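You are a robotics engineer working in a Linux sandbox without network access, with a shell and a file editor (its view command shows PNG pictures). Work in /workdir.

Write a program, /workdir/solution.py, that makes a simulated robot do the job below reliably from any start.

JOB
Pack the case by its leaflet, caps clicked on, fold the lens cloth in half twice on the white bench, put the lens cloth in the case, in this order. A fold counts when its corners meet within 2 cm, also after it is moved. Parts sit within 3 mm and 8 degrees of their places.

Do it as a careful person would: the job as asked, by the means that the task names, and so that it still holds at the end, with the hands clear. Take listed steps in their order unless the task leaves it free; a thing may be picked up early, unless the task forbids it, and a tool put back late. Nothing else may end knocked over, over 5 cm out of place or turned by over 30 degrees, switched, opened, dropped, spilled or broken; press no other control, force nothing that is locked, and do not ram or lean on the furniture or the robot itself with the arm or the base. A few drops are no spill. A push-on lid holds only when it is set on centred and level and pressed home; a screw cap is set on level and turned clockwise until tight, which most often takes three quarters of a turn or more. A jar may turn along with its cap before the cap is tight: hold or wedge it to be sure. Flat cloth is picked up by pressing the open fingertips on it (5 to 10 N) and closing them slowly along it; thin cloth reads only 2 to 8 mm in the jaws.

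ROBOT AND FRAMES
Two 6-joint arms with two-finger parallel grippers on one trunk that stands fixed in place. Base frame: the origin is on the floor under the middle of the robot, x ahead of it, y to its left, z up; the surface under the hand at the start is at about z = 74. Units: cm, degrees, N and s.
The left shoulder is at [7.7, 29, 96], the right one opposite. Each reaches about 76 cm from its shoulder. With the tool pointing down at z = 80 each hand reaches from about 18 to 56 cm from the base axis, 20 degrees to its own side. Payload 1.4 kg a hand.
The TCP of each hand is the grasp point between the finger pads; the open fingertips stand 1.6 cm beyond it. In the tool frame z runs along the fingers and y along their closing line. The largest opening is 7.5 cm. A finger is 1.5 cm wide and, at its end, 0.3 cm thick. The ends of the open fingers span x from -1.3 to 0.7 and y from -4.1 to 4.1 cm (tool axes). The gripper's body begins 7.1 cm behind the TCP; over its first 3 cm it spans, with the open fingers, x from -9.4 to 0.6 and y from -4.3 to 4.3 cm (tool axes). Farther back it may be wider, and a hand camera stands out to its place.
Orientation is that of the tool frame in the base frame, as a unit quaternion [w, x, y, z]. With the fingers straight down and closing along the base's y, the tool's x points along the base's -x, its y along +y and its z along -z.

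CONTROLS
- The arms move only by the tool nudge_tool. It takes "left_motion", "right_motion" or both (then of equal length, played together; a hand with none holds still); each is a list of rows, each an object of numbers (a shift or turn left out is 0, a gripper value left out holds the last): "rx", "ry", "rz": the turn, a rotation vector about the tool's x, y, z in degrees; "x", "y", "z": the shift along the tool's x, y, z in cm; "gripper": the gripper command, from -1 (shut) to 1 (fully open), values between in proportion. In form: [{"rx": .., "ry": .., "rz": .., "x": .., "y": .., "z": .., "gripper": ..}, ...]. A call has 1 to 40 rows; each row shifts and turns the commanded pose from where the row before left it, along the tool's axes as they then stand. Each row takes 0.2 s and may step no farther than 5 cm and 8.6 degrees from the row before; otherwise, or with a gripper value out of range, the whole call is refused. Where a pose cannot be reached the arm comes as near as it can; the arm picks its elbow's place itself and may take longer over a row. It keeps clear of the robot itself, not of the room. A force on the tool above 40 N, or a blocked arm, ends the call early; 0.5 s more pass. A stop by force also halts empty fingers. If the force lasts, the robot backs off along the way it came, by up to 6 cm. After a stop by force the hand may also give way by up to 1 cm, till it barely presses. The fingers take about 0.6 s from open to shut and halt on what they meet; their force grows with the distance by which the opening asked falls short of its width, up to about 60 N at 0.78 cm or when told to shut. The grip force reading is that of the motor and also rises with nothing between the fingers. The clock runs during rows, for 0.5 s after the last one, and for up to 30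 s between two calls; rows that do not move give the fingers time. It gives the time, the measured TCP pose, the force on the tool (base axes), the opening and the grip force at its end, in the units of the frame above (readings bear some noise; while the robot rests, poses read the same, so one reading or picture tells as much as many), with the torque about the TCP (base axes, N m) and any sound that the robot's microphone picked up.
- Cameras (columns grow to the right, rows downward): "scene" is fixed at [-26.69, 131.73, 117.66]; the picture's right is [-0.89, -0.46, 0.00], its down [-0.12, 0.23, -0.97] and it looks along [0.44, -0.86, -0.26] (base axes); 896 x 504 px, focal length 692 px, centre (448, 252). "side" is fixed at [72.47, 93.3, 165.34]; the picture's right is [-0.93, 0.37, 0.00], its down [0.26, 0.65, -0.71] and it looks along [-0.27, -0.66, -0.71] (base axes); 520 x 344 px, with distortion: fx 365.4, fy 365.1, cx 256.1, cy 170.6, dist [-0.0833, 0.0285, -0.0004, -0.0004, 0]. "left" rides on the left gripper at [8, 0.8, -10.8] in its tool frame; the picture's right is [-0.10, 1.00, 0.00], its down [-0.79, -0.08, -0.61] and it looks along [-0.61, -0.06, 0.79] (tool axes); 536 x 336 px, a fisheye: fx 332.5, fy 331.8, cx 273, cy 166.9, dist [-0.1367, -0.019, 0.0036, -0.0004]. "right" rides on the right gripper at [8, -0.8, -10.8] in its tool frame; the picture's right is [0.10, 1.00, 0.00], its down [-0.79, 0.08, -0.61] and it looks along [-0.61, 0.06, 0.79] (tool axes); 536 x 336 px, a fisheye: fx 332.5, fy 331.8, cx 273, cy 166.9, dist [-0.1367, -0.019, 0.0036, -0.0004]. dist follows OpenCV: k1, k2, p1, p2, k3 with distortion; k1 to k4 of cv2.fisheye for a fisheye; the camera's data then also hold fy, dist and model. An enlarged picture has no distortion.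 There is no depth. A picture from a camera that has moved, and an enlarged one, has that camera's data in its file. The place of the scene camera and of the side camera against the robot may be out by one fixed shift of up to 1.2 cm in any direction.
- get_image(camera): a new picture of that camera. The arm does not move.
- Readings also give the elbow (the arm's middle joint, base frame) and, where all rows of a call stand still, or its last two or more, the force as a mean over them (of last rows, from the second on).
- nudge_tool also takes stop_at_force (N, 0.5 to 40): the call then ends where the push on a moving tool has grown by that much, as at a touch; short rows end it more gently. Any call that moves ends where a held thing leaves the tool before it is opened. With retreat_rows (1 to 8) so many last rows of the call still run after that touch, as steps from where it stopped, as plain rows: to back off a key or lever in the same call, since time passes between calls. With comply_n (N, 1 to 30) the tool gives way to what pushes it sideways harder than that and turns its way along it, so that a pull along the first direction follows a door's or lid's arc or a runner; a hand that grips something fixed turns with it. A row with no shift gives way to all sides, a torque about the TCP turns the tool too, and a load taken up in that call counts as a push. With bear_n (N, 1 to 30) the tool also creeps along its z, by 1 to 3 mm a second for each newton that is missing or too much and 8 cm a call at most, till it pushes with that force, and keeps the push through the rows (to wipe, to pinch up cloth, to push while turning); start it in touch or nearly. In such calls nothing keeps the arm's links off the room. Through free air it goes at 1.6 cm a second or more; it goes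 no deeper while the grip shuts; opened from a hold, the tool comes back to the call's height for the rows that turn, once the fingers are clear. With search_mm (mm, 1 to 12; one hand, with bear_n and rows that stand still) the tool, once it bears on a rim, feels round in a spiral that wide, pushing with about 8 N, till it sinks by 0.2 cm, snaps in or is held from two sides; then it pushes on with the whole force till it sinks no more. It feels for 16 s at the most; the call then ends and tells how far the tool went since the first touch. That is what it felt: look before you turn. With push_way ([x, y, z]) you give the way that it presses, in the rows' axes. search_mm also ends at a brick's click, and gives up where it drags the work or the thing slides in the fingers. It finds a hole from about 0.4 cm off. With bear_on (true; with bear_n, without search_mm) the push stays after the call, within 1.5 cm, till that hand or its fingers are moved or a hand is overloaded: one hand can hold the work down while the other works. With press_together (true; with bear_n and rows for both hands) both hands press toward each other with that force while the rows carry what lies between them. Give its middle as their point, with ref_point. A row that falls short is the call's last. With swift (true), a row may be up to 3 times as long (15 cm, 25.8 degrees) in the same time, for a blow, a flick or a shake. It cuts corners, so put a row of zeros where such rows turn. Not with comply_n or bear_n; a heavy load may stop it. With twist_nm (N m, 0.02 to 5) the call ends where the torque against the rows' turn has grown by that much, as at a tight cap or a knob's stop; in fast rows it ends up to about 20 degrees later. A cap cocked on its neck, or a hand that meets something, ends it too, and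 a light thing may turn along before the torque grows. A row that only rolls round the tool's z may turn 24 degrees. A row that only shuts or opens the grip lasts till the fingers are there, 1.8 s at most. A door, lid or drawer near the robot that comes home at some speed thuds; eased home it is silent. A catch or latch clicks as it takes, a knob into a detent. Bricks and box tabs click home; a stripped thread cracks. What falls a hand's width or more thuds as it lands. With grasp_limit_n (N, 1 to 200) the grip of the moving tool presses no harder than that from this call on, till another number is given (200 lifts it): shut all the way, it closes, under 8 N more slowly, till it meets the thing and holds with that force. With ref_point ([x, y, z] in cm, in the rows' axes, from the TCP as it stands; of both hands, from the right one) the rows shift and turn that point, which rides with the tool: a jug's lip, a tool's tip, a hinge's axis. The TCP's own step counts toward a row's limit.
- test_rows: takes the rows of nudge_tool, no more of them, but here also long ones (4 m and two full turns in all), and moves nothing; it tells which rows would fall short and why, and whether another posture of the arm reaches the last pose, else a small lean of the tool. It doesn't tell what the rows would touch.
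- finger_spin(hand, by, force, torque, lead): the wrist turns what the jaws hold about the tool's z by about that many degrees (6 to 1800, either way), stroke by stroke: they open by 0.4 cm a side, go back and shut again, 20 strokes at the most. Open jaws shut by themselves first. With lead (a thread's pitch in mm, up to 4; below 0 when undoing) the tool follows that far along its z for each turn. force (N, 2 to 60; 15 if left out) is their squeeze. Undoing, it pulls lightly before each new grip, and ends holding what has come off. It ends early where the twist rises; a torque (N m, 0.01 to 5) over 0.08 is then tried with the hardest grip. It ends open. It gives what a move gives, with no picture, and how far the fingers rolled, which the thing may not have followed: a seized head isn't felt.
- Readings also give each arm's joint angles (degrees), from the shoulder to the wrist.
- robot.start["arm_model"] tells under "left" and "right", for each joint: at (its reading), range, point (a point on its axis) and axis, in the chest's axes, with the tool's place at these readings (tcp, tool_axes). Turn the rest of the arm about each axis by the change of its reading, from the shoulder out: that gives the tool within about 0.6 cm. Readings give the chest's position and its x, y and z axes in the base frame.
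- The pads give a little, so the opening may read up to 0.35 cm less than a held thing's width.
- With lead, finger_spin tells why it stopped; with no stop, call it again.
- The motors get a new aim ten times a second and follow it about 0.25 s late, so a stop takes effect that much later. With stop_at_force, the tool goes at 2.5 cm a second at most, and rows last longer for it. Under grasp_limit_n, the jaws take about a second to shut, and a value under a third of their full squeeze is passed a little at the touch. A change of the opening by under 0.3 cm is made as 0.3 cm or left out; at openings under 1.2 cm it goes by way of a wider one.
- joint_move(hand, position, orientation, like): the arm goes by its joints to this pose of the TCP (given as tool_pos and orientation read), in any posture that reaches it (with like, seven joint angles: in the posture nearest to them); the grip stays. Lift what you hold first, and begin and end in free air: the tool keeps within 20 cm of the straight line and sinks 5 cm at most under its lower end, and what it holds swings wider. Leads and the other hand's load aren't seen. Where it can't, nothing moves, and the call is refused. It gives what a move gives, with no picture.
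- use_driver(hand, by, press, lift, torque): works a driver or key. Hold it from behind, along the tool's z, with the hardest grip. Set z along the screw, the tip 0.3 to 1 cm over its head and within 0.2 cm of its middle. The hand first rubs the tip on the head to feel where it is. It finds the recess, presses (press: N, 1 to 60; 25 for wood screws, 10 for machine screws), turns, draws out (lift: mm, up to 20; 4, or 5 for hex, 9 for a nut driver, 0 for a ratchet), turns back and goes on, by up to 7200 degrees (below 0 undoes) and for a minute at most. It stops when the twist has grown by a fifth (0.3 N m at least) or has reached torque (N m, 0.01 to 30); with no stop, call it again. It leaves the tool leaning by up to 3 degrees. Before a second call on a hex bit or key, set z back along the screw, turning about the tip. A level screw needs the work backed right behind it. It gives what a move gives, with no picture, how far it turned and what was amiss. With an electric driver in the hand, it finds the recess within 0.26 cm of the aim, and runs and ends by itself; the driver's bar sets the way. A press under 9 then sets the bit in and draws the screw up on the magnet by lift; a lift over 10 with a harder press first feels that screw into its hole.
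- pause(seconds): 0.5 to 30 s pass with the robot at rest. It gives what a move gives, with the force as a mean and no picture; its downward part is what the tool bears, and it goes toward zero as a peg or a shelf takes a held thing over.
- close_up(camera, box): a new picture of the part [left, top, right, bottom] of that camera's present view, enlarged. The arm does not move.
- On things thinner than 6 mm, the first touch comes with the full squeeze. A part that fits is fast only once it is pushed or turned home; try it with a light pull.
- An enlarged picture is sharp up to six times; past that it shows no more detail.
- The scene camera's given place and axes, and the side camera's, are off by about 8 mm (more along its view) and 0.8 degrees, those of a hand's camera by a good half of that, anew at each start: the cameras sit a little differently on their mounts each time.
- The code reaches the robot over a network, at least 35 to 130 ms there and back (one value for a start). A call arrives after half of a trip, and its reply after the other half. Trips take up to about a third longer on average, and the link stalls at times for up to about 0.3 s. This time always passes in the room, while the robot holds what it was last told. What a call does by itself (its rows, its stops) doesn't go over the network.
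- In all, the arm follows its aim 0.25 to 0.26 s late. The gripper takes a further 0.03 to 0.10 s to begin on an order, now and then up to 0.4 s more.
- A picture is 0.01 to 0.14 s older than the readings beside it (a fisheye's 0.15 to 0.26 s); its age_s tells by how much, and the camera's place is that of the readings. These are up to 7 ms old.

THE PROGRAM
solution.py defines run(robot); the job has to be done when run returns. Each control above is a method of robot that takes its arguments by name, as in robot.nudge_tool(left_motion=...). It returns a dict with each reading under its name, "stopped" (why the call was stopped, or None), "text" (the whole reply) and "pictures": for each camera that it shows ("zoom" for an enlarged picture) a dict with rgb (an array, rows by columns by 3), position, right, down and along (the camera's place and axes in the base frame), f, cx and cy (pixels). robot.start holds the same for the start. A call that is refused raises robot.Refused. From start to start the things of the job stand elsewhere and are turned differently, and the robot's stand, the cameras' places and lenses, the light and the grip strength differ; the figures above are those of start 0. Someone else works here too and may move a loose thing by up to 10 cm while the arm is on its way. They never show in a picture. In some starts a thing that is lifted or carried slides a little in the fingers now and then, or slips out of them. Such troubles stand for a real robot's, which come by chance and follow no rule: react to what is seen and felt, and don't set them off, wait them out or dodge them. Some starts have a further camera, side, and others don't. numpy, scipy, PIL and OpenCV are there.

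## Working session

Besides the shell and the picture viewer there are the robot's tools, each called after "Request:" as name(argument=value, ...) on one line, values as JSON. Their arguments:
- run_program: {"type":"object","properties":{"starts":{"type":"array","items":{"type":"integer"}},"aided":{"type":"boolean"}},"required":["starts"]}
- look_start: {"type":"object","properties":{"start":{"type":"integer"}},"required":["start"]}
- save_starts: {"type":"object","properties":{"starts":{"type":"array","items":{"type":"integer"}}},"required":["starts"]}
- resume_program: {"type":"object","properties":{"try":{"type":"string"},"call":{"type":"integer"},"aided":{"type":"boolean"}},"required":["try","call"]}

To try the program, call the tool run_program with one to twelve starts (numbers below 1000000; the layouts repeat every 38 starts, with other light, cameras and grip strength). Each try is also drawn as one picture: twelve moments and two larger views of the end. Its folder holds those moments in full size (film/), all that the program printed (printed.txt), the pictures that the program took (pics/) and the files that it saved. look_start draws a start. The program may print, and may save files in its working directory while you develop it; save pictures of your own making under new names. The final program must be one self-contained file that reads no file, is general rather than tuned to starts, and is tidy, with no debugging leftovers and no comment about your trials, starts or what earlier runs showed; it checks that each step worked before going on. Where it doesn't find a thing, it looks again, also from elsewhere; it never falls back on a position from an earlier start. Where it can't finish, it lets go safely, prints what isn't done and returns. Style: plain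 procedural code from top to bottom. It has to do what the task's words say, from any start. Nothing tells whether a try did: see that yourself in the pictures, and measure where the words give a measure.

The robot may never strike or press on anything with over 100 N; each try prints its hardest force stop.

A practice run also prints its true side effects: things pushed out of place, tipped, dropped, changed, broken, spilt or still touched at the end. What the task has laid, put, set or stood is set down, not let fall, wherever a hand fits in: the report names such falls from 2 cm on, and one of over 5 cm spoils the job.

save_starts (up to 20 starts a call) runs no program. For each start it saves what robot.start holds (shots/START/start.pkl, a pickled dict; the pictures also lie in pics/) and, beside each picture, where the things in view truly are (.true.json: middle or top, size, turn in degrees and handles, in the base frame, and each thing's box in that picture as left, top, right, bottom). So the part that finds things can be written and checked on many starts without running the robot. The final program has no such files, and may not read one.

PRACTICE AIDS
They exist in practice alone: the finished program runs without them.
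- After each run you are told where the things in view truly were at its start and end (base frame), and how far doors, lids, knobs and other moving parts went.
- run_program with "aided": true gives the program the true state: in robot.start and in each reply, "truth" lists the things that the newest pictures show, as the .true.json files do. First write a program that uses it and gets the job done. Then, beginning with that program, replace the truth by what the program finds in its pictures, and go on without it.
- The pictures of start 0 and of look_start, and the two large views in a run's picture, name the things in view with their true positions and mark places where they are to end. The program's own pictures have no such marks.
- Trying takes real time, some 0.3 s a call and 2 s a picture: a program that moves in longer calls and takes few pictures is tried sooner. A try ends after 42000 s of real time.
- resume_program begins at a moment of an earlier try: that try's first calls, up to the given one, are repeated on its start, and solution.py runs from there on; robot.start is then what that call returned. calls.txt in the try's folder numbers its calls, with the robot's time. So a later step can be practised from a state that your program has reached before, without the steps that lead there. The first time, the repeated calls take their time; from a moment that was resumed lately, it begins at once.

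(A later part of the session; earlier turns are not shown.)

Request:
run_program(starts=[2043,2038,2041,2016,2031,2020,2028,2045,2024,2040,2033,2021], aided=true)

```text
start 2043: the program ran to its end; ended at 738 s after 545 calls; force stops 0; side effects: none; picture: runs/096_start2043/film.png
truly, at the start (base frame, cm): polish tin middle [25.9, -26.0, 75.6], turned 179.0 degrees; eye loupe middle [32.0, -10.4, 75.8], turned 112.0 degrees; lens brush middle [24.5, -18.6, 77.8], turned 26.0 degrees; dust blower middle [32.3, -31.4, 78.6], turned 1.0 degrees; swab tube middle [32.1, -19.3, 77.5], turned 110.0 degrees; lens cleaner middle [32.8, 7.2, 78.1], turned -161.0 degrees; cleaner cap middle [24.3, 6.0, 75.3], turned -158.0 degrees; swab cap middle [30.3, 0.8, 74.7], turned -142.0 degrees; polish cap middle [24.1, -11.2, 74.6], turned 35.0 degrees; lens cloth middle [44.4, 26.0, 74.0], its own corners [[31.5, 42.1, 74.1], [28.4, 14.1, 74.1], [56.5, 10.5, 74.1], [59.6, 38.5, 74.1]], 100% lying open; white bench top [54.0, 8.5, 74.0], turned -90.0 degrees; case top [48.0, -15.9, 74.5], turned -90.0 degrees; blue case middle [48.0, -9.5, 75.2], turned -90.0 degrees; leaflet middle [72.2, -1.8, 87.3], turned -88.0 degrees
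truly, at the end (base frame, cm): polish tin middle [41.9, 3.1, 76.1], turned 139.0 degrees; eye loupe middle [41.9, -3.2, 76.3], turned 112.0 degrees; lens brush middle [48.0, 3.0, 78.3], turned 66.0 degrees; dust blower middle [48.1, -3.2, 79.1], turned 30.0 degrees; swab tube middle [54.3, 3.0, 77.9], turned 78.0 degrees; lens cleaner middle [54.3, -3.1, 78.6], turned 178.0 degrees; cleaner cap middle [54.3, -3.1, 82.0], turned 152.0 degrees; swab cap middle [54.3, 3.0, 81.2], turned -122.0 degrees; polish cap middle [41.9, 3.1, 77.5], turned 74.0 degrees; lens cloth middle [43.5, 19.5, 74.2], its own corners [[58.2, 26.4, 74.1], [29.9, 26.3, 74.2], [29.9, 26.4, 74.1], [57.8, 24.1, 74.1]], 53% lying open; white bench top [54.0, 8.5, 74.0], turned -90.0 degrees; case top [48.0, -15.9, 74.5], turned -90.0 degrees; blue case middle [48.0, -9.5, 75.2], turned -90.0 degrees; leaflet middle [72.2, -1.8, 87.3], turned -88.0 degrees
PACK OK
fold 1 gap 2.3 -0.1 shear -0.3 -0.0 Not done: folding the cloth, putting the cloth in the case, as the cloth is not in plain sight.
PACK OK

start 2038: the program ran to its end; ended at 914 s after 647 calls; force stops 0; side effects: none; picture: runs/096_start2038/film.png
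truly, at the start (base frame, cm): polish tin middle [34.5, -31.8, 75.6], turned 78.0 degrees; eye loupe middle [36.7, -21.3, 75.8], turned 128.0 degrees; lens brush middle [42.0, 11.8, 77.8], turned -35.0 degrees; dust blower middle [27.0, -22.9, 78.6], turned -110.0 degrees; swab tube middle [38.1, 6.1, 77.5], turned -168.0 degrees; lens cleaner middle [37.9, -3.6, 78.1], turned -88.0 degrees; cleaner cap middle [31.0, 18.3, 75.3], turned 178.0 degrees; swab cap middle [30.6, 1.1, 74.7], turned 62.0 degrees; polish cap middle [32.6, -13.1, 74.6], turned 51.0 degrees; lens cloth middle [45.6, 33.9, 74.0], its own corners [[29.7, 47.0, 74.1], [32.4, 19.0, 74.1], [60.6, 21.2, 74.1], [58.0, 49.2, 74.1]], 100% lying open; white bench top [59.0, 8.5, 74.0], turned -90.0 degrees; case top [53.0, -15.9, 74.5], turned -90.0 degrees; blue case middle [53.0, -9.5, 75.2], turned -90.0 degrees
truly, at the end (base frame, cm): polish tin middle [46.8, 3.2, 76.1], turned 128.0 degrees; eye loupe middle [46.9, -3.1, 76.3], turned 171.0 degrees; lens brush middle [53.1, 3.1, 78.3], turned -35.0 degrees; dust blower middle [53.0, -3.1, 79.1], turned -172.0 degrees; swab tube middle [59.3, 3.1, 77.9], turned -147.0 degrees; lens cleaner middle [59.3, -3.1, 78.6], turned -110.0 degrees; cleaner cap middle [59.3, -3.1, 82.0], turned 137.0 degrees; swab cap middle [59.3, 3.1, 81.2], turned 103.0 degrees; polish cap middle [46.8, 3.2, 77.5], turned 71.0 degrees; lens cloth middle [52.5, -15.4, 75.1], its own corners [[45.4, -22.2, 74.7], [46.0, -21.7, 75.5], [46.7, -21.9, 75.7], [46.1, -21.8, 74.6]], 24% lying open; white bench top [59.0, 8.5, 74.0], turned -90.0 degrees; case top [53.0, -15.9, 74.5], turned -90.0 degrees
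PACK OK
fold 1 gap 0.6 -0.0 shear -0.5 -0.5 rel2 1.2/0.9 left 1.6/1.2 left 1.7/1.3

start 2041: the program ran to its end; ended at 923 s after 634 calls; force stops 0; side effects: none; picture: runs/096_start2041/film.png
truly, at the start (base frame, cm): polish tin middle [35.5, -23.5, 75.6], turned 163.0 degrees; eye loupe middle [55.1, -37.2, 75.8], turned -177.0 degrees; lens brush middle [46.2, 9.9, 77.8], turned -76.0 degrees; dust blower middle [31.0, -34.0, 78.6], turned 12.0 degrees; swab tube middle [35.6, -6.2, 77.5], turned 122.0 degrees; lens cleaner middle [37.5, 5.0, 78.1], turned 175.0 degrees; cleaner cap middle [26.5, -1.4, 75.3], turned -1.0 degrees; swab cap middle [31.1, 7.6, 74.7], turned 112.0 degrees; polish cap middle [36.4, -14.1, 74.6], turned -130.0 degrees; lens cloth middle [48.3, 34.6, 74.0], its own corners [[33.5, 49.0, 74.1], [33.9, 20.9, 74.1], [62.2, 20.7, 74.1], [61.9, 48.8, 74.1]], 100% lying open; white bench top [59.0, 8.5, 74.0], turned -90.0 degrees; case top [53.0, -15.9, 74.5], turned -90.0 degrees; blue case middle [53.0, -9.5, 75.2], turned -90.0 degrees
truly, at the end (base frame, cm): polish tin middle [46.9, 3.2, 76.1], turned -156.0 degrees; eye loupe middle [46.8, -3.1, 76.3], turned -126.0 degrees; lens brush middle [53.1, 3.1, 78.3], turned -76.0 degrees; dust blower middle [53.0, -3.2, 79.1], turned 92.0 degrees; swab tube middle [59.3, 3.0, 77.9], turned 153.0 degrees; lens cleaner middle [59.3, -3.2, 78.6], turned 144.0 degrees; cleaner cap middle [59.3, -3.2, 82.0], turned -42.0 degrees; swab cap middle [59.3, 3.0, 81.2], turned 152.0 degrees; polish cap middle [46.9, 3.2, 77.5], turned -110.0 degrees; lens cloth middle [53.0, -16.0, 75.2], its own corners [[47.3, -22.7, 74.8], [53.2, -12.0, 74.7], [45.4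, -22.6, 75.4], [46.9, -23.0, 74.6]], 28% lying open; white bench top [59.0, 8.5, 74.0], turned -90.0 degrees; case top [53.0, -15.9, 74.5], turned -90.0 degrees
PACK OK
fold 1 gap 0.4 -2.1 shear 0.2 0.2 rel2 11.8/11.8 left 12.5/12.4 left 13.2/13.2

start 2016: the program ran to its end; ended at 903 s after 620 calls; force stops 0; side effects: none; picture: runs/096_start2016/film.png
truly, at the start (base frame, cm): polish tin middle [32.6, -22.6, 75.6], turned 166.0 degrees; eye loupe middle [41.4, -40.7, 75.8], turned 97.0 degrees; lens brush middle [21.5, -10.8, 77.8], turned -116.0 degrees; dust blower middle [25.6, -33.8, 78.6], turned 62.0 degrees; swab tube middle [23.6, 0.8, 77.5], turned -37.0 degrees; lens cleaner middle [33.2, -13.3, 78.1], turned -110.0 degrees; cleaner cap middle [32.9, 4.2, 75.3], turned -62.0 degrees; swab cap middle [28.1, -8.2, 74.7], turned 176.0 degrees; polish cap middle [24.5, -19.0, 74.6], turned 15.0 degrees; lens cloth middle [42.8, 28.2, 74.0], its own corners [[23.9, 36.8, 74.1], [33.8, 10.5, 74.1], [60.5, 19.9, 74.1], [50.7, 46.2, 74.1]], 100% lying open; white bench top [54.0, 3.5, 74.0], turned -90.0 degrees; case top [48.0, -20.9, 74.5], turned -90.0 degrees; blue case middle [48.0, -14.5, 75.2], turned -90.0 degrees
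truly, at the end (base frame, cm): polish tin middle [41.8, -1.9, 76.1], turned -165.0 degrees; eye loupe middle [41.9, -8.0, 76.3], turned 157.0 degrees; lens brush middle [48.1, -1.9, 78.3], turned -177.0 degrees; dust blower middle [48.0, -8.1, 79.1], turned 62.0 degrees; swab tube middle [54.3, -1.9, 77.9], turned -112.0 degrees; lens cleaner middle [54.2, -8.1, 78.6], turned -121.0 degrees; cleaner cap middle [54.2, -8.1, 82.0], turned -89.0 degrees; swab cap middle [54.3, -1.9, 81.2], turned 145.0 degrees; polish cap middle [41.8, -1.9, 77.5], turned 55.0 degrees; lens cloth middle [47.2, -20.4, 75.3], its own corners [[39.4, -26.5, 74.7], [39.4, -24.4, 75.6], [40.0, -25.0, 75.3], [40.0, -26.1, 74.6]], 24% lying open; white bench top [54.0, 3.5, 74.0], turned -90.0 degrees; case top [48.0, -20.9, 74.5], turned -90.0 degrees
PACK OK
fold 1 gap 0.6 -0.2 shear -0.3 -0.4 rel2 1.7/1.5 left 1.9/1.6 left 2.3/2.1

start 2031: the program ran to its end; ended at 1045 s after 722 calls; force stops 0; side effects: none; picture: runs/096_start2031/film.png
truly, at the start (base frame, cm): polish tin middle [37.8, -42.3, 75.6], turned 170.0 degrees; eye loupe middle [52.1, -38.0, 75.8], turned 61.0 degrees; lens brush middle [33.4, -20.7, 77.8], turned -178.0 degrees; dust blower middle [26.5, -35.7, 78.6], turned -104.0 degrees; swab tube middle [35.1, -14.1, 77.5], turned -96.0 degrees; lens cleaner middle [31.0, -0.3, 78.1], turned -169.0 degrees; cleaner cap middle [26.5, 12.0, 75.3], turned -49.0 degrees; swab cap middle [30.2, -7.4, 74.7], turned -78.0 degrees; polish cap middle [22.6, -23.3, 74.6], turned 27.0 degrees; lens cloth middle [46.8, 22.6, 74.0], its own corners [[31.0, 35.9, 74.1], [33.4, 7.9, 74.1], [61.7, 9.8, 74.1], [59.3, 37.8, 74.1]], 100% lying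 open; white bench top [54.0, 3.5, 74.0], turned -90.0 degrees; case top [48.0, -20.9, 74.5], turned -90.0 degrees; blue case middle [48.0, -14.5, 75.2], turned -90.0 degrees; leaflet middle [71.1, -16.2, 87.3], turned -87.0 degrees
truly, at the end (base frame, cm): polish tin middle [41.9, -1.9, 76.1], turned -133.0 degrees; eye loupe middle [41.8, -8.0, 76.3], turned 112.0 degrees; lens brush middle [48.1, -1.9, 78.3], turned -159.0 degrees; dust blower middle [48.0, -8.2, 79.1], turned -24.0 degrees; swab tube middle [54.3, -1.9, 77.9], turned -117.0 degrees; lens cleaner middle [54.3, -8.1, 78.6], turned 161.0 degrees; cleaner cap middle [54.3, -8.1, 82.0], turned -99.0 degrees; swab cap middle [54.3, -1.9, 81.2], turned -98.0 degrees; polish cap middle [41.9, -1.9, 77.5], turned 137.0 degrees; lens cloth middle [47.5, -20.3, 75.1], its own corners [[39.5, -26.7, 74.7], [39.5, -24.9, 75.7], [41.0, -25.4, 75.6], [40.5, -26.3, 74.6]], 25% lying open; white bench top [54.0, 3.5, 74.0], turned -90.0 degrees; case top [48.0, -20.9, 74.5], turned -90.0 degrees
PACK OK
fold 1 gap 1.0 -0.1 shear -0.2 -0.2 rel2 1.9/1.6 left 2.0/1.7 left 2.2/2.0

start 2020: the program ran to its end; ended at 1002 s after 555 calls; force stops 0; side effects: none; picture: runs/096_start2020/film.png
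truly, at the start (base frame, cm): polish tin middle [41.8, -21.6, 75.6], turned -82.0 degrees; eye loupe middle [39.5, 15.6, 75.8], turned -176.0 degrees; lens brush middle [47.9, -7.6, 77.8], turned -89.0 degrees; dust blower middle [49.9, -42.2, 78.6], turned 51.0 degrees; swab tube middle [46.8, -27.7, 77.5], turned -31.0 degrees; lens cleaner middle [49.0, 2.8, 78.1], turned 37.0 degrees; cleaner cap middle [42.3, 2.3, 75.3], turned 174.0 degrees; swab cap middle [39.9, -7.7, 74.7], turned -107.0 degrees; polish cap middle [47.0, -13.1, 74.6], turned -7.0 degrees; lens cloth middle [54.9, 25.3, 74.0], its own corners [[39.0, 38.5, 74.1], [41.6, 10.4, 74.1], [69.9, 12.6, 74.1], [67.3, 40.6, 74.1]], 100% lying open; white bench top [69.0, 3.5, 74.0], turned -90.0 degrees; case top [63.0, -20.9, 74.5], turned -90.0 degrees; blue case middle [63.0, -14.5, 75.2], turned -90.0 degrees
truly, at the end (base frame, cm): polish tin middle [57.5, -2.3, 76.1], turned -37.0 degrees; eye loupe middle [57.6, -8.4, 76.3], turned 175.0 degrees; lens brush middle [63.6, -2.1, 78.3], turned -107.0 degrees; dust blower middle [63.8, -8.2, 79.1], turned 95.0 degrees; swab tube middle [46.8, -27.7, 77.5], turned -31.0 degrees; lens cleaner middle [64.9, 10.5, 75.7], turned -3.0 degrees; cleaner cap middle [42.3, 2.3, 75.3], turned 174.0 degrees; swab cap middle [39.9, -7.7, 74.7], turned -107.0 degrees; polish cap middle [46.2, -12.4, 74.6], turned 1.0 degrees; lens cloth middle [54.9, 25.3, 74.0], its own corners [[39.0, 38.5, 74.1], [41.6, 10.4, 74.1], [69.9, 12.6, 74.1], [67.3, 40.6, 74.1]], 100% lying open; white bench top [69.0, 3.5, 74.0], turned -90.0 degrees; case top [64.3, -21.0, 74.5], turned -88.0 degrees; blue case middle [64.0, -14.6, 75.2], turned -88.0 degrees; leaflet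 middle [86.6, -16.5, 87.3], turned -96.0 degrees
Not done: packing the case, folding the cloth, putting the cloth in the case, as the cleaner does not get into its place.
PACK [('cleaner', [-4.4, 18.7], -2.9, 90), ('swab tube', [-23.8, -25.1], -0.4, 0), ('tin cap', [-11.5, -9.8], -2.9, 0), ('swab cap', [-30.0, -4.9], -6.5, 0), ('cleaner cap', [-27.3, 11.2], -6.7, 0)]

start 2028: the program ran to its end; ended at 959 s after 685 calls; force stops 0; side effects: none; picture: runs/096_start2028/film.png
truly, at the start (base frame, cm): polish tin middle [41.4, -38.1, 75.6], turned -83.0 degrees; eye loupe middle [48.7, -14.3, 75.8], turned -99.0 degrees; lens brush middle [47.9, -7.1, 77.8], turned -152.0 degrees; dust blower middle [57.4, -45.2, 78.6], turned 39.0 degrees; swab tube middle [49.5, -30.1, 77.5], turned 164.0 degrees; lens cleaner middle [42.0, -27.0, 78.1], turned -85.0 degrees; cleaner cap middle [38.3, 5.8, 75.3], turned 114.0 degrees; swab cap middle [45.7, 2.6, 74.7], turned -108.0 degrees; polish cap middle [39.2, -13.2, 74.6], turned -110.0 degrees; lens cloth middle [58.0, 28.8, 74.0], its own corners [[45.1, 44.9, 74.1], [41.9, 17.0, 74.1], [70.0, 13.3, 74.1], [73.3, 41.2, 74.1]], 100% lying open; white bench top [69.0, 3.5, 74.0], turned -90.0 degrees; case top [63.0, -20.9, 74.5], turned -90.0 degrees; blue case middle [63.0, -14.5, 75.2], turned -90.0 degrees
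truly, at the end (base frame, cm): polish tin middle [56.9, -2.0, 76.1], turned -22.0 degrees; eye loupe middle [56.8, -8.1, 76.3], turned -79.0 degrees; lens brush middle [63.0, -1.9, 78.3], turned -172.0 degrees; dust blower middle [63.0, -8.1, 79.1], turned 77.0 degrees; swab tube middle [69.1, -2.0, 77.9], turned 177.0 degrees; lens cleaner middle [69.1, -8.1, 78.6], turned -87.0 degrees; cleaner cap middle [69.1, -8.1, 82.0], turned 85.0 degrees; swab cap middle [69.1, -2.0, 81.2], turned -127.0 degrees; polish cap middle [56.9, -2.0, 77.5], turned -100.0 degrees; lens cloth middle [63.7, -20.5, 75.2], its own corners [[56.5, -26.9, 74.7], [57.1, -26.5, 75.6], [57.5, -27.0, 75.3], [57.1, -26.9, 74.6]], 25% lying open; white bench top [69.0, 3.5, 74.0], turned -90.0 degrees; case top [63.0, -20.9, 74.5], turned -90.0 degrees
PACK OK
fold 1 gap -0.3 -0.3 shear -0.4 -0.5 rel2 1.1/0.9 left 1.2/1.0 left 1.2/1.0

start 2045: the program ran to its end; ended at 930 s after 685 calls; force stops 0; side effects: none; picture: runs/096_start2045/film.png
truly, at the start (base frame, cm): polish tin middle [51.3, -58.2, 75.6], turned 174.0 degrees; eye loupe middle [38.6, -42.1, 75.8], turned 130.0 degrees; lens brush middle [39.8, -29.0, 77.8], turned 91.0 degrees; dust blower middle [46.3, -45.0, 78.6], turned 27.0 degrees; swab tube middle [38.0, -14.0, 77.5], turned -73.0 degrees; lens cleaner middle [47.5, -13.6, 78.1], turned 67.0 degrees; cleaner cap middle [39.0, -5.4, 75.3], turned 16.0 degrees; swab cap middle [46.6, -23.0, 74.7], turned 4.0 degrees; polish cap middle [37.8, -34.8, 74.6], turned -165.0 degrees; lens cloth middle [61.0, 10.7, 74.0], its own corners [[45.4, 24.2, 74.1], [47.4, -3.8, 74.1], [75.7, -2.4, 74.1], [73.8, 25.7, 74.1]], 100% lying open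; white bench top [69.0, -11.5, 74.0], turned -90.0 degrees; case top [63.0, -35.9, 74.5], turned -90.0 degrees
truly, at the end (base frame, cm): polish tin middle [56.9, -16.9, 76.1], turned -108.0 degrees; eye loupe middle [56.8, -23.1, 76.3], turned -170.0 degrees; lens brush middle [63.0, -17.0, 78.3], turned 101.0 degrees; dust blower middle [63.0, -23.1, 79.1], turned 57.0 degrees; swab tube middle [69.3, -16.9, 77.9], turned -113.0 degrees; lens cleaner middle [69.2, -23.2, 78.6], turned 54.0 degrees; cleaner cap middle [69.2, -23.2, 82.0], turned -14.0 degrees; swab cap middle [69.3, -16.9, 81.2], turned 4.0 degrees; polish cap middle [56.9, -16.9, 77.5], turned -116.0 degrees; lens cloth middle [63.2, -36.0, 75.3], its own corners [[57.9, -44.3, 74.6], [57.7, -43.7, 75.7], [58.9, -43.8, 75.7], [59.1, -43.8, 74.6]], 23% lying open; white bench top [69.0, -11.5, 74.0], turned -90.0 degrees; case top [63.0, -35.9, 74.5], turned -90.0 degrees; spot lens middle [47.5, 71.5, 74.5], turned -90.0 degrees; lamp hood middle [57.5, 68.0, 76.8], turned -90.0 degrees
PACK OK
fold 1 gap -0.1 -0.2 shear -0.6 -0.7 rel2 1.8/1.5 left 1.9/1.7 left 1.8/1.4

start 2024: the program ran to its end; ended at 1047 s after 647 calls; force stops 0; side effects: none; picture: runs/096_start2024/film.png
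truly, at the start (base frame, cm): polish tin middle [55.2, -37.2, 75.6], turned -91.0 degrees; eye loupe middle [40.8, -20.8, 75.8], turned 139.0 degrees; lens brush middle [49.8, 3.7, 77.8], turned -177.0 degrees; dust blower middle [47.3, -28.2, 78.6], turned -171.0 degrees; swab tube middle [41.3, -34.6, 77.5], turned 176.0 degrees; lens cleaner middle [48.4, -9.7, 78.1], turned 58.0 degrees; cleaner cap middle [38.2, 10.6, 75.3], turned -22.0 degrees; swab cap middle [43.0, -0.1, 74.7], turned 6.0 degrees; polish cap middle [41.1, -10.1, 74.6], turned 26.0 degrees; lens cloth middle [61.3, 31.5, 74.0], its own corners [[45.8, 45.1, 74.1], [47.6, 17.1, 74.1], [75.9, 18.3, 74.4], [74.2, 46.4, 74.1]], 100% lying open; white bench top [69.0, 8.5, 74.0], turned -90.0 degrees; case top [63.0, -15.9, 74.5], turned -90.0 degrees; blue case middle [63.0, -9.5, 75.2], turned -90.0 degrees
truly, at the end (base frame, cm): polish tin middle [56.9, 3.0, 76.1], turned -92.0 degrees; eye loupe middle [56.8, -3.1, 76.3], turned 159.0 degrees; lens brush middle [63.1, 3.1, 78.3], turned -177.0 degrees; dust blower middle [63.1, -3.1, 79.1], turned -139.0 degrees; swab tube middle [42.6, -25.1, 75.3], turned -164.0 degrees; lens cleaner middle [69.3, -3.1, 78.6], turned 58.0 degrees; cleaner cap middle [38.2, 10.6, 75.3], turned -22.0 degrees; swab cap middle [43.0, -0.1, 74.7], turned 6.0 degrees; polish cap middle [40.6, -17.3, 74.6], turned 25.0 degrees; lens cloth middle [61.3, 31.5, 74.0], its own corners [[45.8, 45.1, 74.1], [47.6, 17.1, 74.1], [75.9, 18.3, 74.4], [74.2, 46.4, 74.1]], 100% lying open; white bench top [69.0, 8.5, 74.0], turned -90.0 degrees; case top [63.0, -15.9, 74.5], turned -90.0 degrees; blue case middle [63.0, -9.5, 75.2], turned -90.0 degrees
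Not done: packing the case, folding the cloth, putting the cloth in the case, as the swab tube does not get into its place.
PACK [('swab tube', [-26.6, -28.2], -2.6, 90), ('tin cap', [-16.2, -20.4], -2.9, 0), ('swab cap', [-26.2, -3.2], -6.5, 0), ('cleaner cap', [-31.0, 13.7], -6.7, 0)]

start 2040: the program ran to its end; ended at 859 s after 614 calls; force stops 1, the hardest at 40 N; side effects: none; picture: runs/096_start2040/film.png
truly, at the start (base frame, cm): polish tin middle [24.5, -43.8, 75.6], turned -166.0 degrees; eye loupe middle [31.7, -46.7, 75.8], turned -68.0 degrees; lens brush middle [36.9, -8.7, 77.8], turned 71.0 degrees; dust blower middle [27.4, -25.4, 78.6], turned -96.0 degrees; swab tube middle [21.1, -27.7, 77.5], turned 174.0 degrees; lens cleaner middle [30.7, -11.7, 78.1], turned -71.0 degrees; cleaner cap middle [26.6, -4.8, 75.3], turned -125.0 degrees; swab cap middle [34.0, -21.4, 74.7], turned 68.0 degrees; polish cap middle [30.3, -33.4, 74.6], turned 87.0 degrees; lens cloth middle [45.2, 15.0, 74.0], its own corners [[28.1, 26.5, 74.1], [33.5, -1.1, 74.1], [61.4, 3.9, 74.1], [56.0, 31.5, 74.1]], 100% lying open; white bench top [54.0, -11.5, 74.0], turned -90.0 degrees; case top [48.0, -35.9, 74.5], turned -90.0 degrees; blue case middle [48.0, -29.5, 75.2], turned -90.0 degrees
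truly, at the end (base frame, cm): polish tin middle [41.8, -16.8, 76.1], turned -27.0 degrees; eye loupe middle [41.9, -23.0, 76.3], turned 11.0 degrees; lens brush middle [48.1, -16.9, 78.3], turned 48.0 degrees; dust blower middle [48.0, -23.0, 79.1], turned -91.0 degrees; swab tube middle [54.2, -16.9, 77.9], turned -36.0 degrees; lens cleaner middle [54.2, -23.2, 78.6], turned -101.0 degrees; cleaner cap middle [54.2, -23.2, 82.0], turned 174.0 degrees; swab cap middle [54.2, -16.9, 81.2], turned 67.0 degrees; polish cap middle [41.8, -16.8, 77.5], turned 86.0 degrees; lens cloth middle [47.7, -35.3, 75.6], its own corners [[40.0, -39.8, 74.6], [40.4, -40.4, 76.0], [41.4, -41.3, 76.2], [40.4, -38.5, 74.6]], 22% lying open; white bench top [54.0, -11.5, 74.0], turned -90.0 degrees; case top [48.0, -35.9, 74.5], turned -90.0 degrees; lamp hood middle [42.5, 68.0, 76.8], turned -90.0 degrees; spot lens middle [32.5, 71.5, 74.5], turned -90.0 degrees; lamp hood middle [52.5, 68.0, 76.8], turned -90.0 degrees; blue case middle [48.0, -29.5, 75.2], turned -90.0 degrees
PACK OK
fold 1 gap 0.9 -0.2 shear -0.2 -0.2 rel2 2.3/1.5 left 2.4/1.6 left 3.4/3.0 PACK OK

start 2033: the program ran to its end; ended at 882 s after 591 calls; force stops 0; side effects: none; picture: runs/096_start2033/film.png
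truly, at the start (base frame, cm): polish tin middle [31.9, -27.5, 75.6], turned 58.0 degrees; eye loupe middle [31.9, -35.8, 75.8], turned -111.0 degrees; lens brush middle [31.7, -1.7, 77.8], turned -168.0 degrees; dust blower middle [31.6, -43.4, 78.6], turned 43.0 degrees; swab tube middle [40.3, 0.8, 77.5], turned -103.0 degrees; lens cleaner middle [34.6, -11.9, 78.1], turned 15.0 degrees; cleaner cap middle [22.6, 9.1, 75.3], turned 179.0 degrees; swab cap middle [24.7, -2.9, 74.7], turned -143.0 degrees; polish cap middle [26.4, -17.6, 74.6], turned 80.0 degrees; lens cloth middle [42.9, 20.7, 74.0], its own corners [[26.6, 33.3, 74.1], [30.2, 5.4, 74.1], [58.3, 8.5, 74.1], [54.8, 36.4, 74.1]], 100% lying open; white bench top [54.0, -1.5, 74.0], turned -90.0 degrees; case top [48.0, -25.9, 74.5], turned -90.0 degrees; blue case middle [48.0, -19.5, 75.2], turned -90.0 degrees
truly, at the end (base frame, cm): polish tin middle [41.8, -6.8, 76.1], turned 98.0 degrees; eye loupe middle [41.9, -13.0, 76.3], turned -52.0 degrees; lens brush middle [48.0, -6.9, 78.3], turned 171.0 degrees; dust blower middle [48.0, -13.2, 79.1], turned 94.0 degrees; swab tube middle [54.3, -6.9, 77.9], turned -132.0 degrees; lens cleaner middle [54.2, -13.1, 78.6], turned 5.0 degrees; cleaner cap middle [54.2, -13.1, 82.0], turned 109.0 degrees; swab cap middle [54.3, -6.9, 81.2], turned 158.0 degrees; polish cap middle [41.8, -6.8, 77.5], turned 30.0 degrees; lens cloth middle [48.2, -26.2, 75.2], its own corners [[39.7, -32.0, 74.8], [41.0, -30.7, 75.5], [42.1, -31.6, 76.1], [40.5, -31.3, 74.6]], 25% lying open; white bench top [54.0, -1.5, 74.0], turned -90.0 degrees; case top [48.0, -25.9, 74.5], turned -90.0 degrees; lamp hood middle [42.5, 78.0, 76.8], turned -90.0 degrees
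PACK OK
fold 1 gap 0.7 -0.2 shear 0.1 0.1 rel2 2.6/2.2 left 3.3/2.9 left 2.8/2.4

start 2021: the program ran to its end; ended at 883 s after 609 calls; force stops 0; side effects: none; picture: runs/096_start2021/film.png
truly, at the start (base frame, cm): polish tin middle [43.4, -37.6, 75.6], turned 42.0 degrees; eye loupe middle [34.4, -46.5, 75.8], turned 152.0 degrees; lens brush middle [44.0, -51.9, 77.8], turned -9.0 degrees; dust blower middle [35.2, -36.9, 78.6], turned -162.0 degrees; swab tube middle [35.6, -5.1, 77.5], turned -11.0 degrees; lens cleaner middle [41.9, -13.5, 78.1], turned -81.0 degrees; cleaner cap middle [32.6, -11.4, 75.3], turned 15.0 degrees; swab cap middle [36.3, -22.3, 74.7], turned -86.0 degrees; polish cap middle [42.9, -28.5, 74.6], turned -90.0 degrees; lens cloth middle [51.3, 12.5, 74.0], its own corners [[39.1, 29.1, 74.1], [34.8, 1.3, 74.1], [62.7, -3.5, 74.1], [67.0, 24.3, 74.1]], 100% lying open; white bench top [64.0, -11.5, 74.0], turned -90.0 degrees; case top [58.0, -35.9, 74.5], turned -90.0 degrees; blue case middle [58.0, -29.5, 75.2], turned -90.0 degrees
truly, at the end (base frame, cm): polish tin middle [51.8, -16.8, 76.1], turned 102.0 degrees; eye loupe middle [51.8, -23.1, 76.3], turned -138.0 degrees; lens brush middle [58.1, -16.9, 78.3], turned 30.0 degrees; dust blower middle [58.0, -23.0, 79.1], turned -142.0 degrees; swab tube middle [64.3, -16.9, 77.9], turned -44.0 degrees; lens cleaner middle [64.2, -23.1, 78.6], turned -102.0 degrees; cleaner cap middle [64.2, -23.1, 82.0], turned -15.0 degrees; swab cap middle [64.3, -16.9, 81.2], turned -126.0 degrees; polish cap middle [51.8, -16.8, 77.5], turned -91.0 degrees; lens cloth middle [58.8, -36.3, 75.0], its own corners [[53.1, -44.2, 74.7], [50.7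, -40.0, 74.8], [52.9, -43.5, 75.7], [52.4, -43.7, 74.6]], 27% lying open; white bench top [64.0, -11.5, 74.0], turned -90.0 degrees; case top [58.0, -35.9, 74.5], turned -90.0 degrees; spot lens middle [42.5, 71.5, 74.5], turned -90.0 degrees; lamp hood middle [52.5, 68.0, 76.8], turned -90.0 degrees
PACK OK
fold 1 gap 0.7 -3.2 shear 1.0 1.1 rel2 4.6/4.6 left 4.8/4.8 left 4.8/4.8
```

```bash
cd /workdir; for s in 2043 2041 2021 2038; do echo == $s; sed -n '/STAGE PACKED/,/STAGE STRIP/p' runs/096_start$s/log.txt | cut -c1-200 | grep -v "^cost look" | head -24; done
```

```text
== 2043
STAGE PACKED call 465 599.1 999 None
PACK OK
cost reach the cloth with both hands -0.7
STAGE FLAT call 470 618.2 1017 (array([43.95, 25.98]), 81.9455795288086, 28.087820053100586, 28.650611877441406)
cost lay down the folded cloth 7.5
aim right [56.81 10.69] [28.91 14.42] -0.04383248306110406
aim left [59.36 37.99] [31.35 41.99] 0.32072173518630553
fold [43.75 13.64] 0 [ 0. 25.  0.] [ 0. 15.  0.]
   ! 498 None right hand out of reach, approached as far as the arm can: row 5 (row 5: the arm would meet the robot's body; short by 0.4 cm and 0.0 degrees)
   ! 502 None right hand out of reach, approached as far as the arm can: row 1 (row 1: the arm would meet the robot's body; short by 0.8 cm and 0.0 degrees)
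   ! 505 None right hand out of reach, approached as far as the arm can: row 1 (row 1: the arm would meet the robot's body; short by 4.0 cm and 0.0 degrees)
   ! 509 None left hand out of reach, approached as far as the arm can: row 1 (row 1: the arm would meet the other arm; short by 0.4 cm and 4.0 degrees)
   ! 512 None left hand out of reach, approached as far as the arm can: row 1 (row 1: the arm would meet the other arm; short by 0.7 cm and 7.0 degrees)
   ! 515 None left hand out of reach, approached as far as the arm can: row 1 (row 1: the arm would meet the other arm; short by 0.4 cm and 4.0 degrees)
   ! 518 None left hand out of reach, approached as far as the arm can: row 1 (row 1: the arm would meet the other arm; short by 0.4 cm and 4.0 degrees)
   ! 521 None left hand out of reach, approached as far as the arm can: row 1 (row 1: the arm would meet the other arm; short by 0.4 cm and 4.0 degrees)
   ! 524 None left hand out of reach, approached as far as the arm can: row 1 (row 1: the arm would meet the other arm; short by 0.4 cm and 4.0 degrees)
   ! 527 None left hand out of reach, approached as far as the arm can: row 1 (row 1: the arm would meet the other arm; short by 0.4 cm and 4.0 degrees)
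  TROUBLE <run_path>.Trouble: the cloth is not in plain sight
   ! 531 None right hand out of reach, approached as far as the arm can: row 1 (row 1: the arm would meet the robot's body; short by 1.2 cm and 0.0 degrees)
   ! 533 None right hand out of reach, approached as far as the arm can: row 1 (row 1: the arm would meet the robot's body; short by 3.9 cm and 0.0 degrees)
END 533 737.0 1196
PACK OK
end     u [28.3  0.   0.  27.9] v [ 0.  -0.1  0.  -2.3] z [0.1 0.2 0.1 0.1] max 28.3 w 7.47 7.47 [-0.1 21.  26.9] 533
== 2041
STAGE PACKED call 453 530.7 947 None
PACK OK
cost reach the cloth with both hands 0.4
cost slide the cloth into reach -23.1
cost reach the cloth with both hands -0.7
STAGE FLAT call 473 578.9 1005 (array([38.88, 25.5 ]), 90.0, 28.0, 28.25)
cost lay down the folded cloth 4.5
aim right [53.25 11.25] [24.85 11.95] -0.43280080280829347
aim left [52.7 39.2] [24.5 39.6] 0.4103004208349696
fold [45.25 13.74] 0 [ 0. 25.  0.] [ 0. 15.  0.]
   ! 489 stopped in row 7 (right hand): the held thing left the tool; the commanded pose is now the measured one stopped in row 7 (right hand): the held thing left the tool; the commanded pose is now 
STAGE STRIP call 513 691.9 1176 (array([45.27, 20.3 ]), 88.49256896972656, 14.442193984985352, 27.799413681030273)
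== 2021
STAGE PACKED call 438 502.0 891 None
PACK OK
cost reach the cloth with both hands -0.8
STAGE FLAT call 447 533.2 924 (array([50.8, 12.8]), 79.7431869506836, 28.02484893798828, 28.580116271972656)
cost lay down the folded cloth 1.5
aim right [62.21 -3.25] [34.43  1.98] -0.3517535244017746
aim left [66.69 23.77] [39.25 28.93] 0.5860743713564408
fold [46.    7.65] 0 [ 0. 25.  0.] [ 0. 15.  0.]
   ! 464 stopped in row 9 (right hand): the held thing left the tool; the commanded pose is now the measured one stopped in row 9 (right hand): the held thing left the tool; the commanded pose is now 
aim again ['right']
STAGE STRIP call 499 655.5 1143 (array([46.69, 14.27]), 87.58897399902344, 15.117740631103516, 27.777576446533203)
== 2038
STAGE PACKED call 471 536.6 958 None
PACK OK
cost reach the cloth with both hands 0.4
cost slide the cloth into reach -22.0
cost reach the cloth with both hands -0.7
STAGE FLAT call 491 587.9 1013 (array([37.57, 24.3 ]), 95.19442892074585, 28.064029693603516, 28.448808670043945)
cost lay down the folded cloth 4.5
aim right [53.46 11.66] [25.09  9.48] -0.43602433500131366
aim left [50.02 39.58] [21.91 37.27] 0.11855877235939949
fold [45.25 13.69] 0 [ 0. 25.  0.] [ 0. 15.  0.]
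STAGE STRIP call 528 693.1 1173 (array([45.12, 19.52]), 91.07082450389862, 14.046524047851562, 28.511287689208984)
```

```bash
cd /workdir/dev; cat f1.py; cat cl.py; cat stg.py
```

```text
"""fold-1 pinch statistics"""
from tv import *
import glob,re
for r in sys.argv[1:]:
  for d in sorted(glob.glob('runs/%s_*'%r)):
    try: VS,C=load(d[5:]);L=open(d+'/log.txt').read();n0=int(re.search(r'STAGE FLAT call (\d+)',L)[1])
    except Exception: continue
    cs=[(i+1,c) for i,c in enumerate(C) if c and i>=n0 and 'corners' in c]
    k=next((k for k,(i,c) in enumerate(cs) if c['left_width']<2),None)
    if not k: continue
    def tip(c,h): W['reply']=c;return (tool_now(h)@TIP)[:3,3]
    j=next((j for j in range(k,len(cs)) if tip(cs[j][1],'left')[2]>75.5),k+1)-1
    a,b=cs[k-1][1],cs[j][1];A=a['corners'][:,:2];u=unit(A[2]+A[3]-A[0]-A[1]);v=np.array([-u[1],u[0]]);D=(b['corners'][:,:2]-A)
    m=re.search(r'fold 1 gap (\S+) (\S+) shear (\S+) (\S+)',open(d+'/printed.txt').read())
    W['reply']=a
    print(d[5:].replace('_start',':'),'pitch',*[int(heading(tool_now(h))[1]) for h in SIDE],'in %.1f %.1f'%((A[0]-tip(a,'left')[:2])@v,(tip(a,'right')[:2]-A[1])@v),'off %.1f %.1f'%tuple((tip(a,h)[:2]-A.mean(0))@u for h in SIDE),'L',(D@u)[[0,3]].round(1),'R',(D@u)[[1,2]].round(1),'w',cs[k][1]['left_width'],cs[k][1]['right_width'],b['left_width'],b['right_width'],'S' if cs[k][1]['stopped'] else '','|',*(m.groups() if m else []))
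"""python3 cl.py run n0 n1: per-call tips, widths, corners"""
from tv import *
VS,C=load(sys.argv[1])
for i in range(int(sys.argv[2]),int(sys.argv[3])+1):
    c=C[i-1]
    if not c: continue
    W['reply']=c
    print(i,c['time_s'],*['%s w%.2f f%s'%((tool_now(h)@TIP)[:3,3].round(1),c[h+'_width'],np.round(c[h+'_wrist_force']).astype(int)) for h in SIDE],'' if 'corners' not in c else (c['corners']-[0,0,74]).round(1).tolist(),c['stopped'] and 'STOP' or '')
"""per-stage corner mismatches: python3 stg.py run [run..]"""
import sys,glob,re,numpy as np
def rows(f):
    out={}
    for l in open(f):
        m=re.match(r'(\w+)\s+u \[(.*?)\] v \[(.*?)\] z \[(.*?)\] max (\S+) w (\S+) (\S+)(?: \[(.*?)\])?',l)
        if m: out.setdefault(m[1],[]).append([np.array(m[i].split(),float) for i in (2,3,4)]+[float(m[5]),float(m[6]),float(m[7]),np.array((m[8] or '0 0 0').split(),float)])
    return out
def f(*a): return ' '.join(('%+.1f'%x).replace('0.','.') if abs(x)<.95 else '%+.1f'%x for x in a)
if __name__=='__main__':
  for r in sys.argv[1:]:
    for d in sorted(glob.glob('/workdir/runs/%s_*'%r)):
        try: R=rows(d+'/log.txt')
        except Exception: continue
        s=d.split('/')[-1].replace('_start',':')
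        for t in ('strip','shut2','way2'):
            if t in R: u,v,z,*o=R[t][-1 if t=='shut2' else 0];s+=' |%s %s'%(t[:2],f(u[0]-u[3],v[0]-v[3]))+(' n %s'%f(v[1]-v[2]) if t=='strip' else ' z %.1f %.1f w %.2f %.2f'%(z[1],z[2],o[1],o[2]) if t=='shut2' else '')
        for t in ('rel2','end2'):
            if t in R:
                u,v,z,m,*o=R[t][0];s+=' |%s 03 %s 12 %s P %s z %.1f %.1f = %.1f'%(t[:3],f(u[0]-u[3],v[0]-v[3]),f(u[1]-u[2],v[1]-v[2]),f((u[1]+u[2]-u[0]-u[3])/2,(v[1]+v[2]-v[0]-v[3])/2),z[1],z[2],m) if t=='rel2' else ' > %.1f'%m
        print(s)
```

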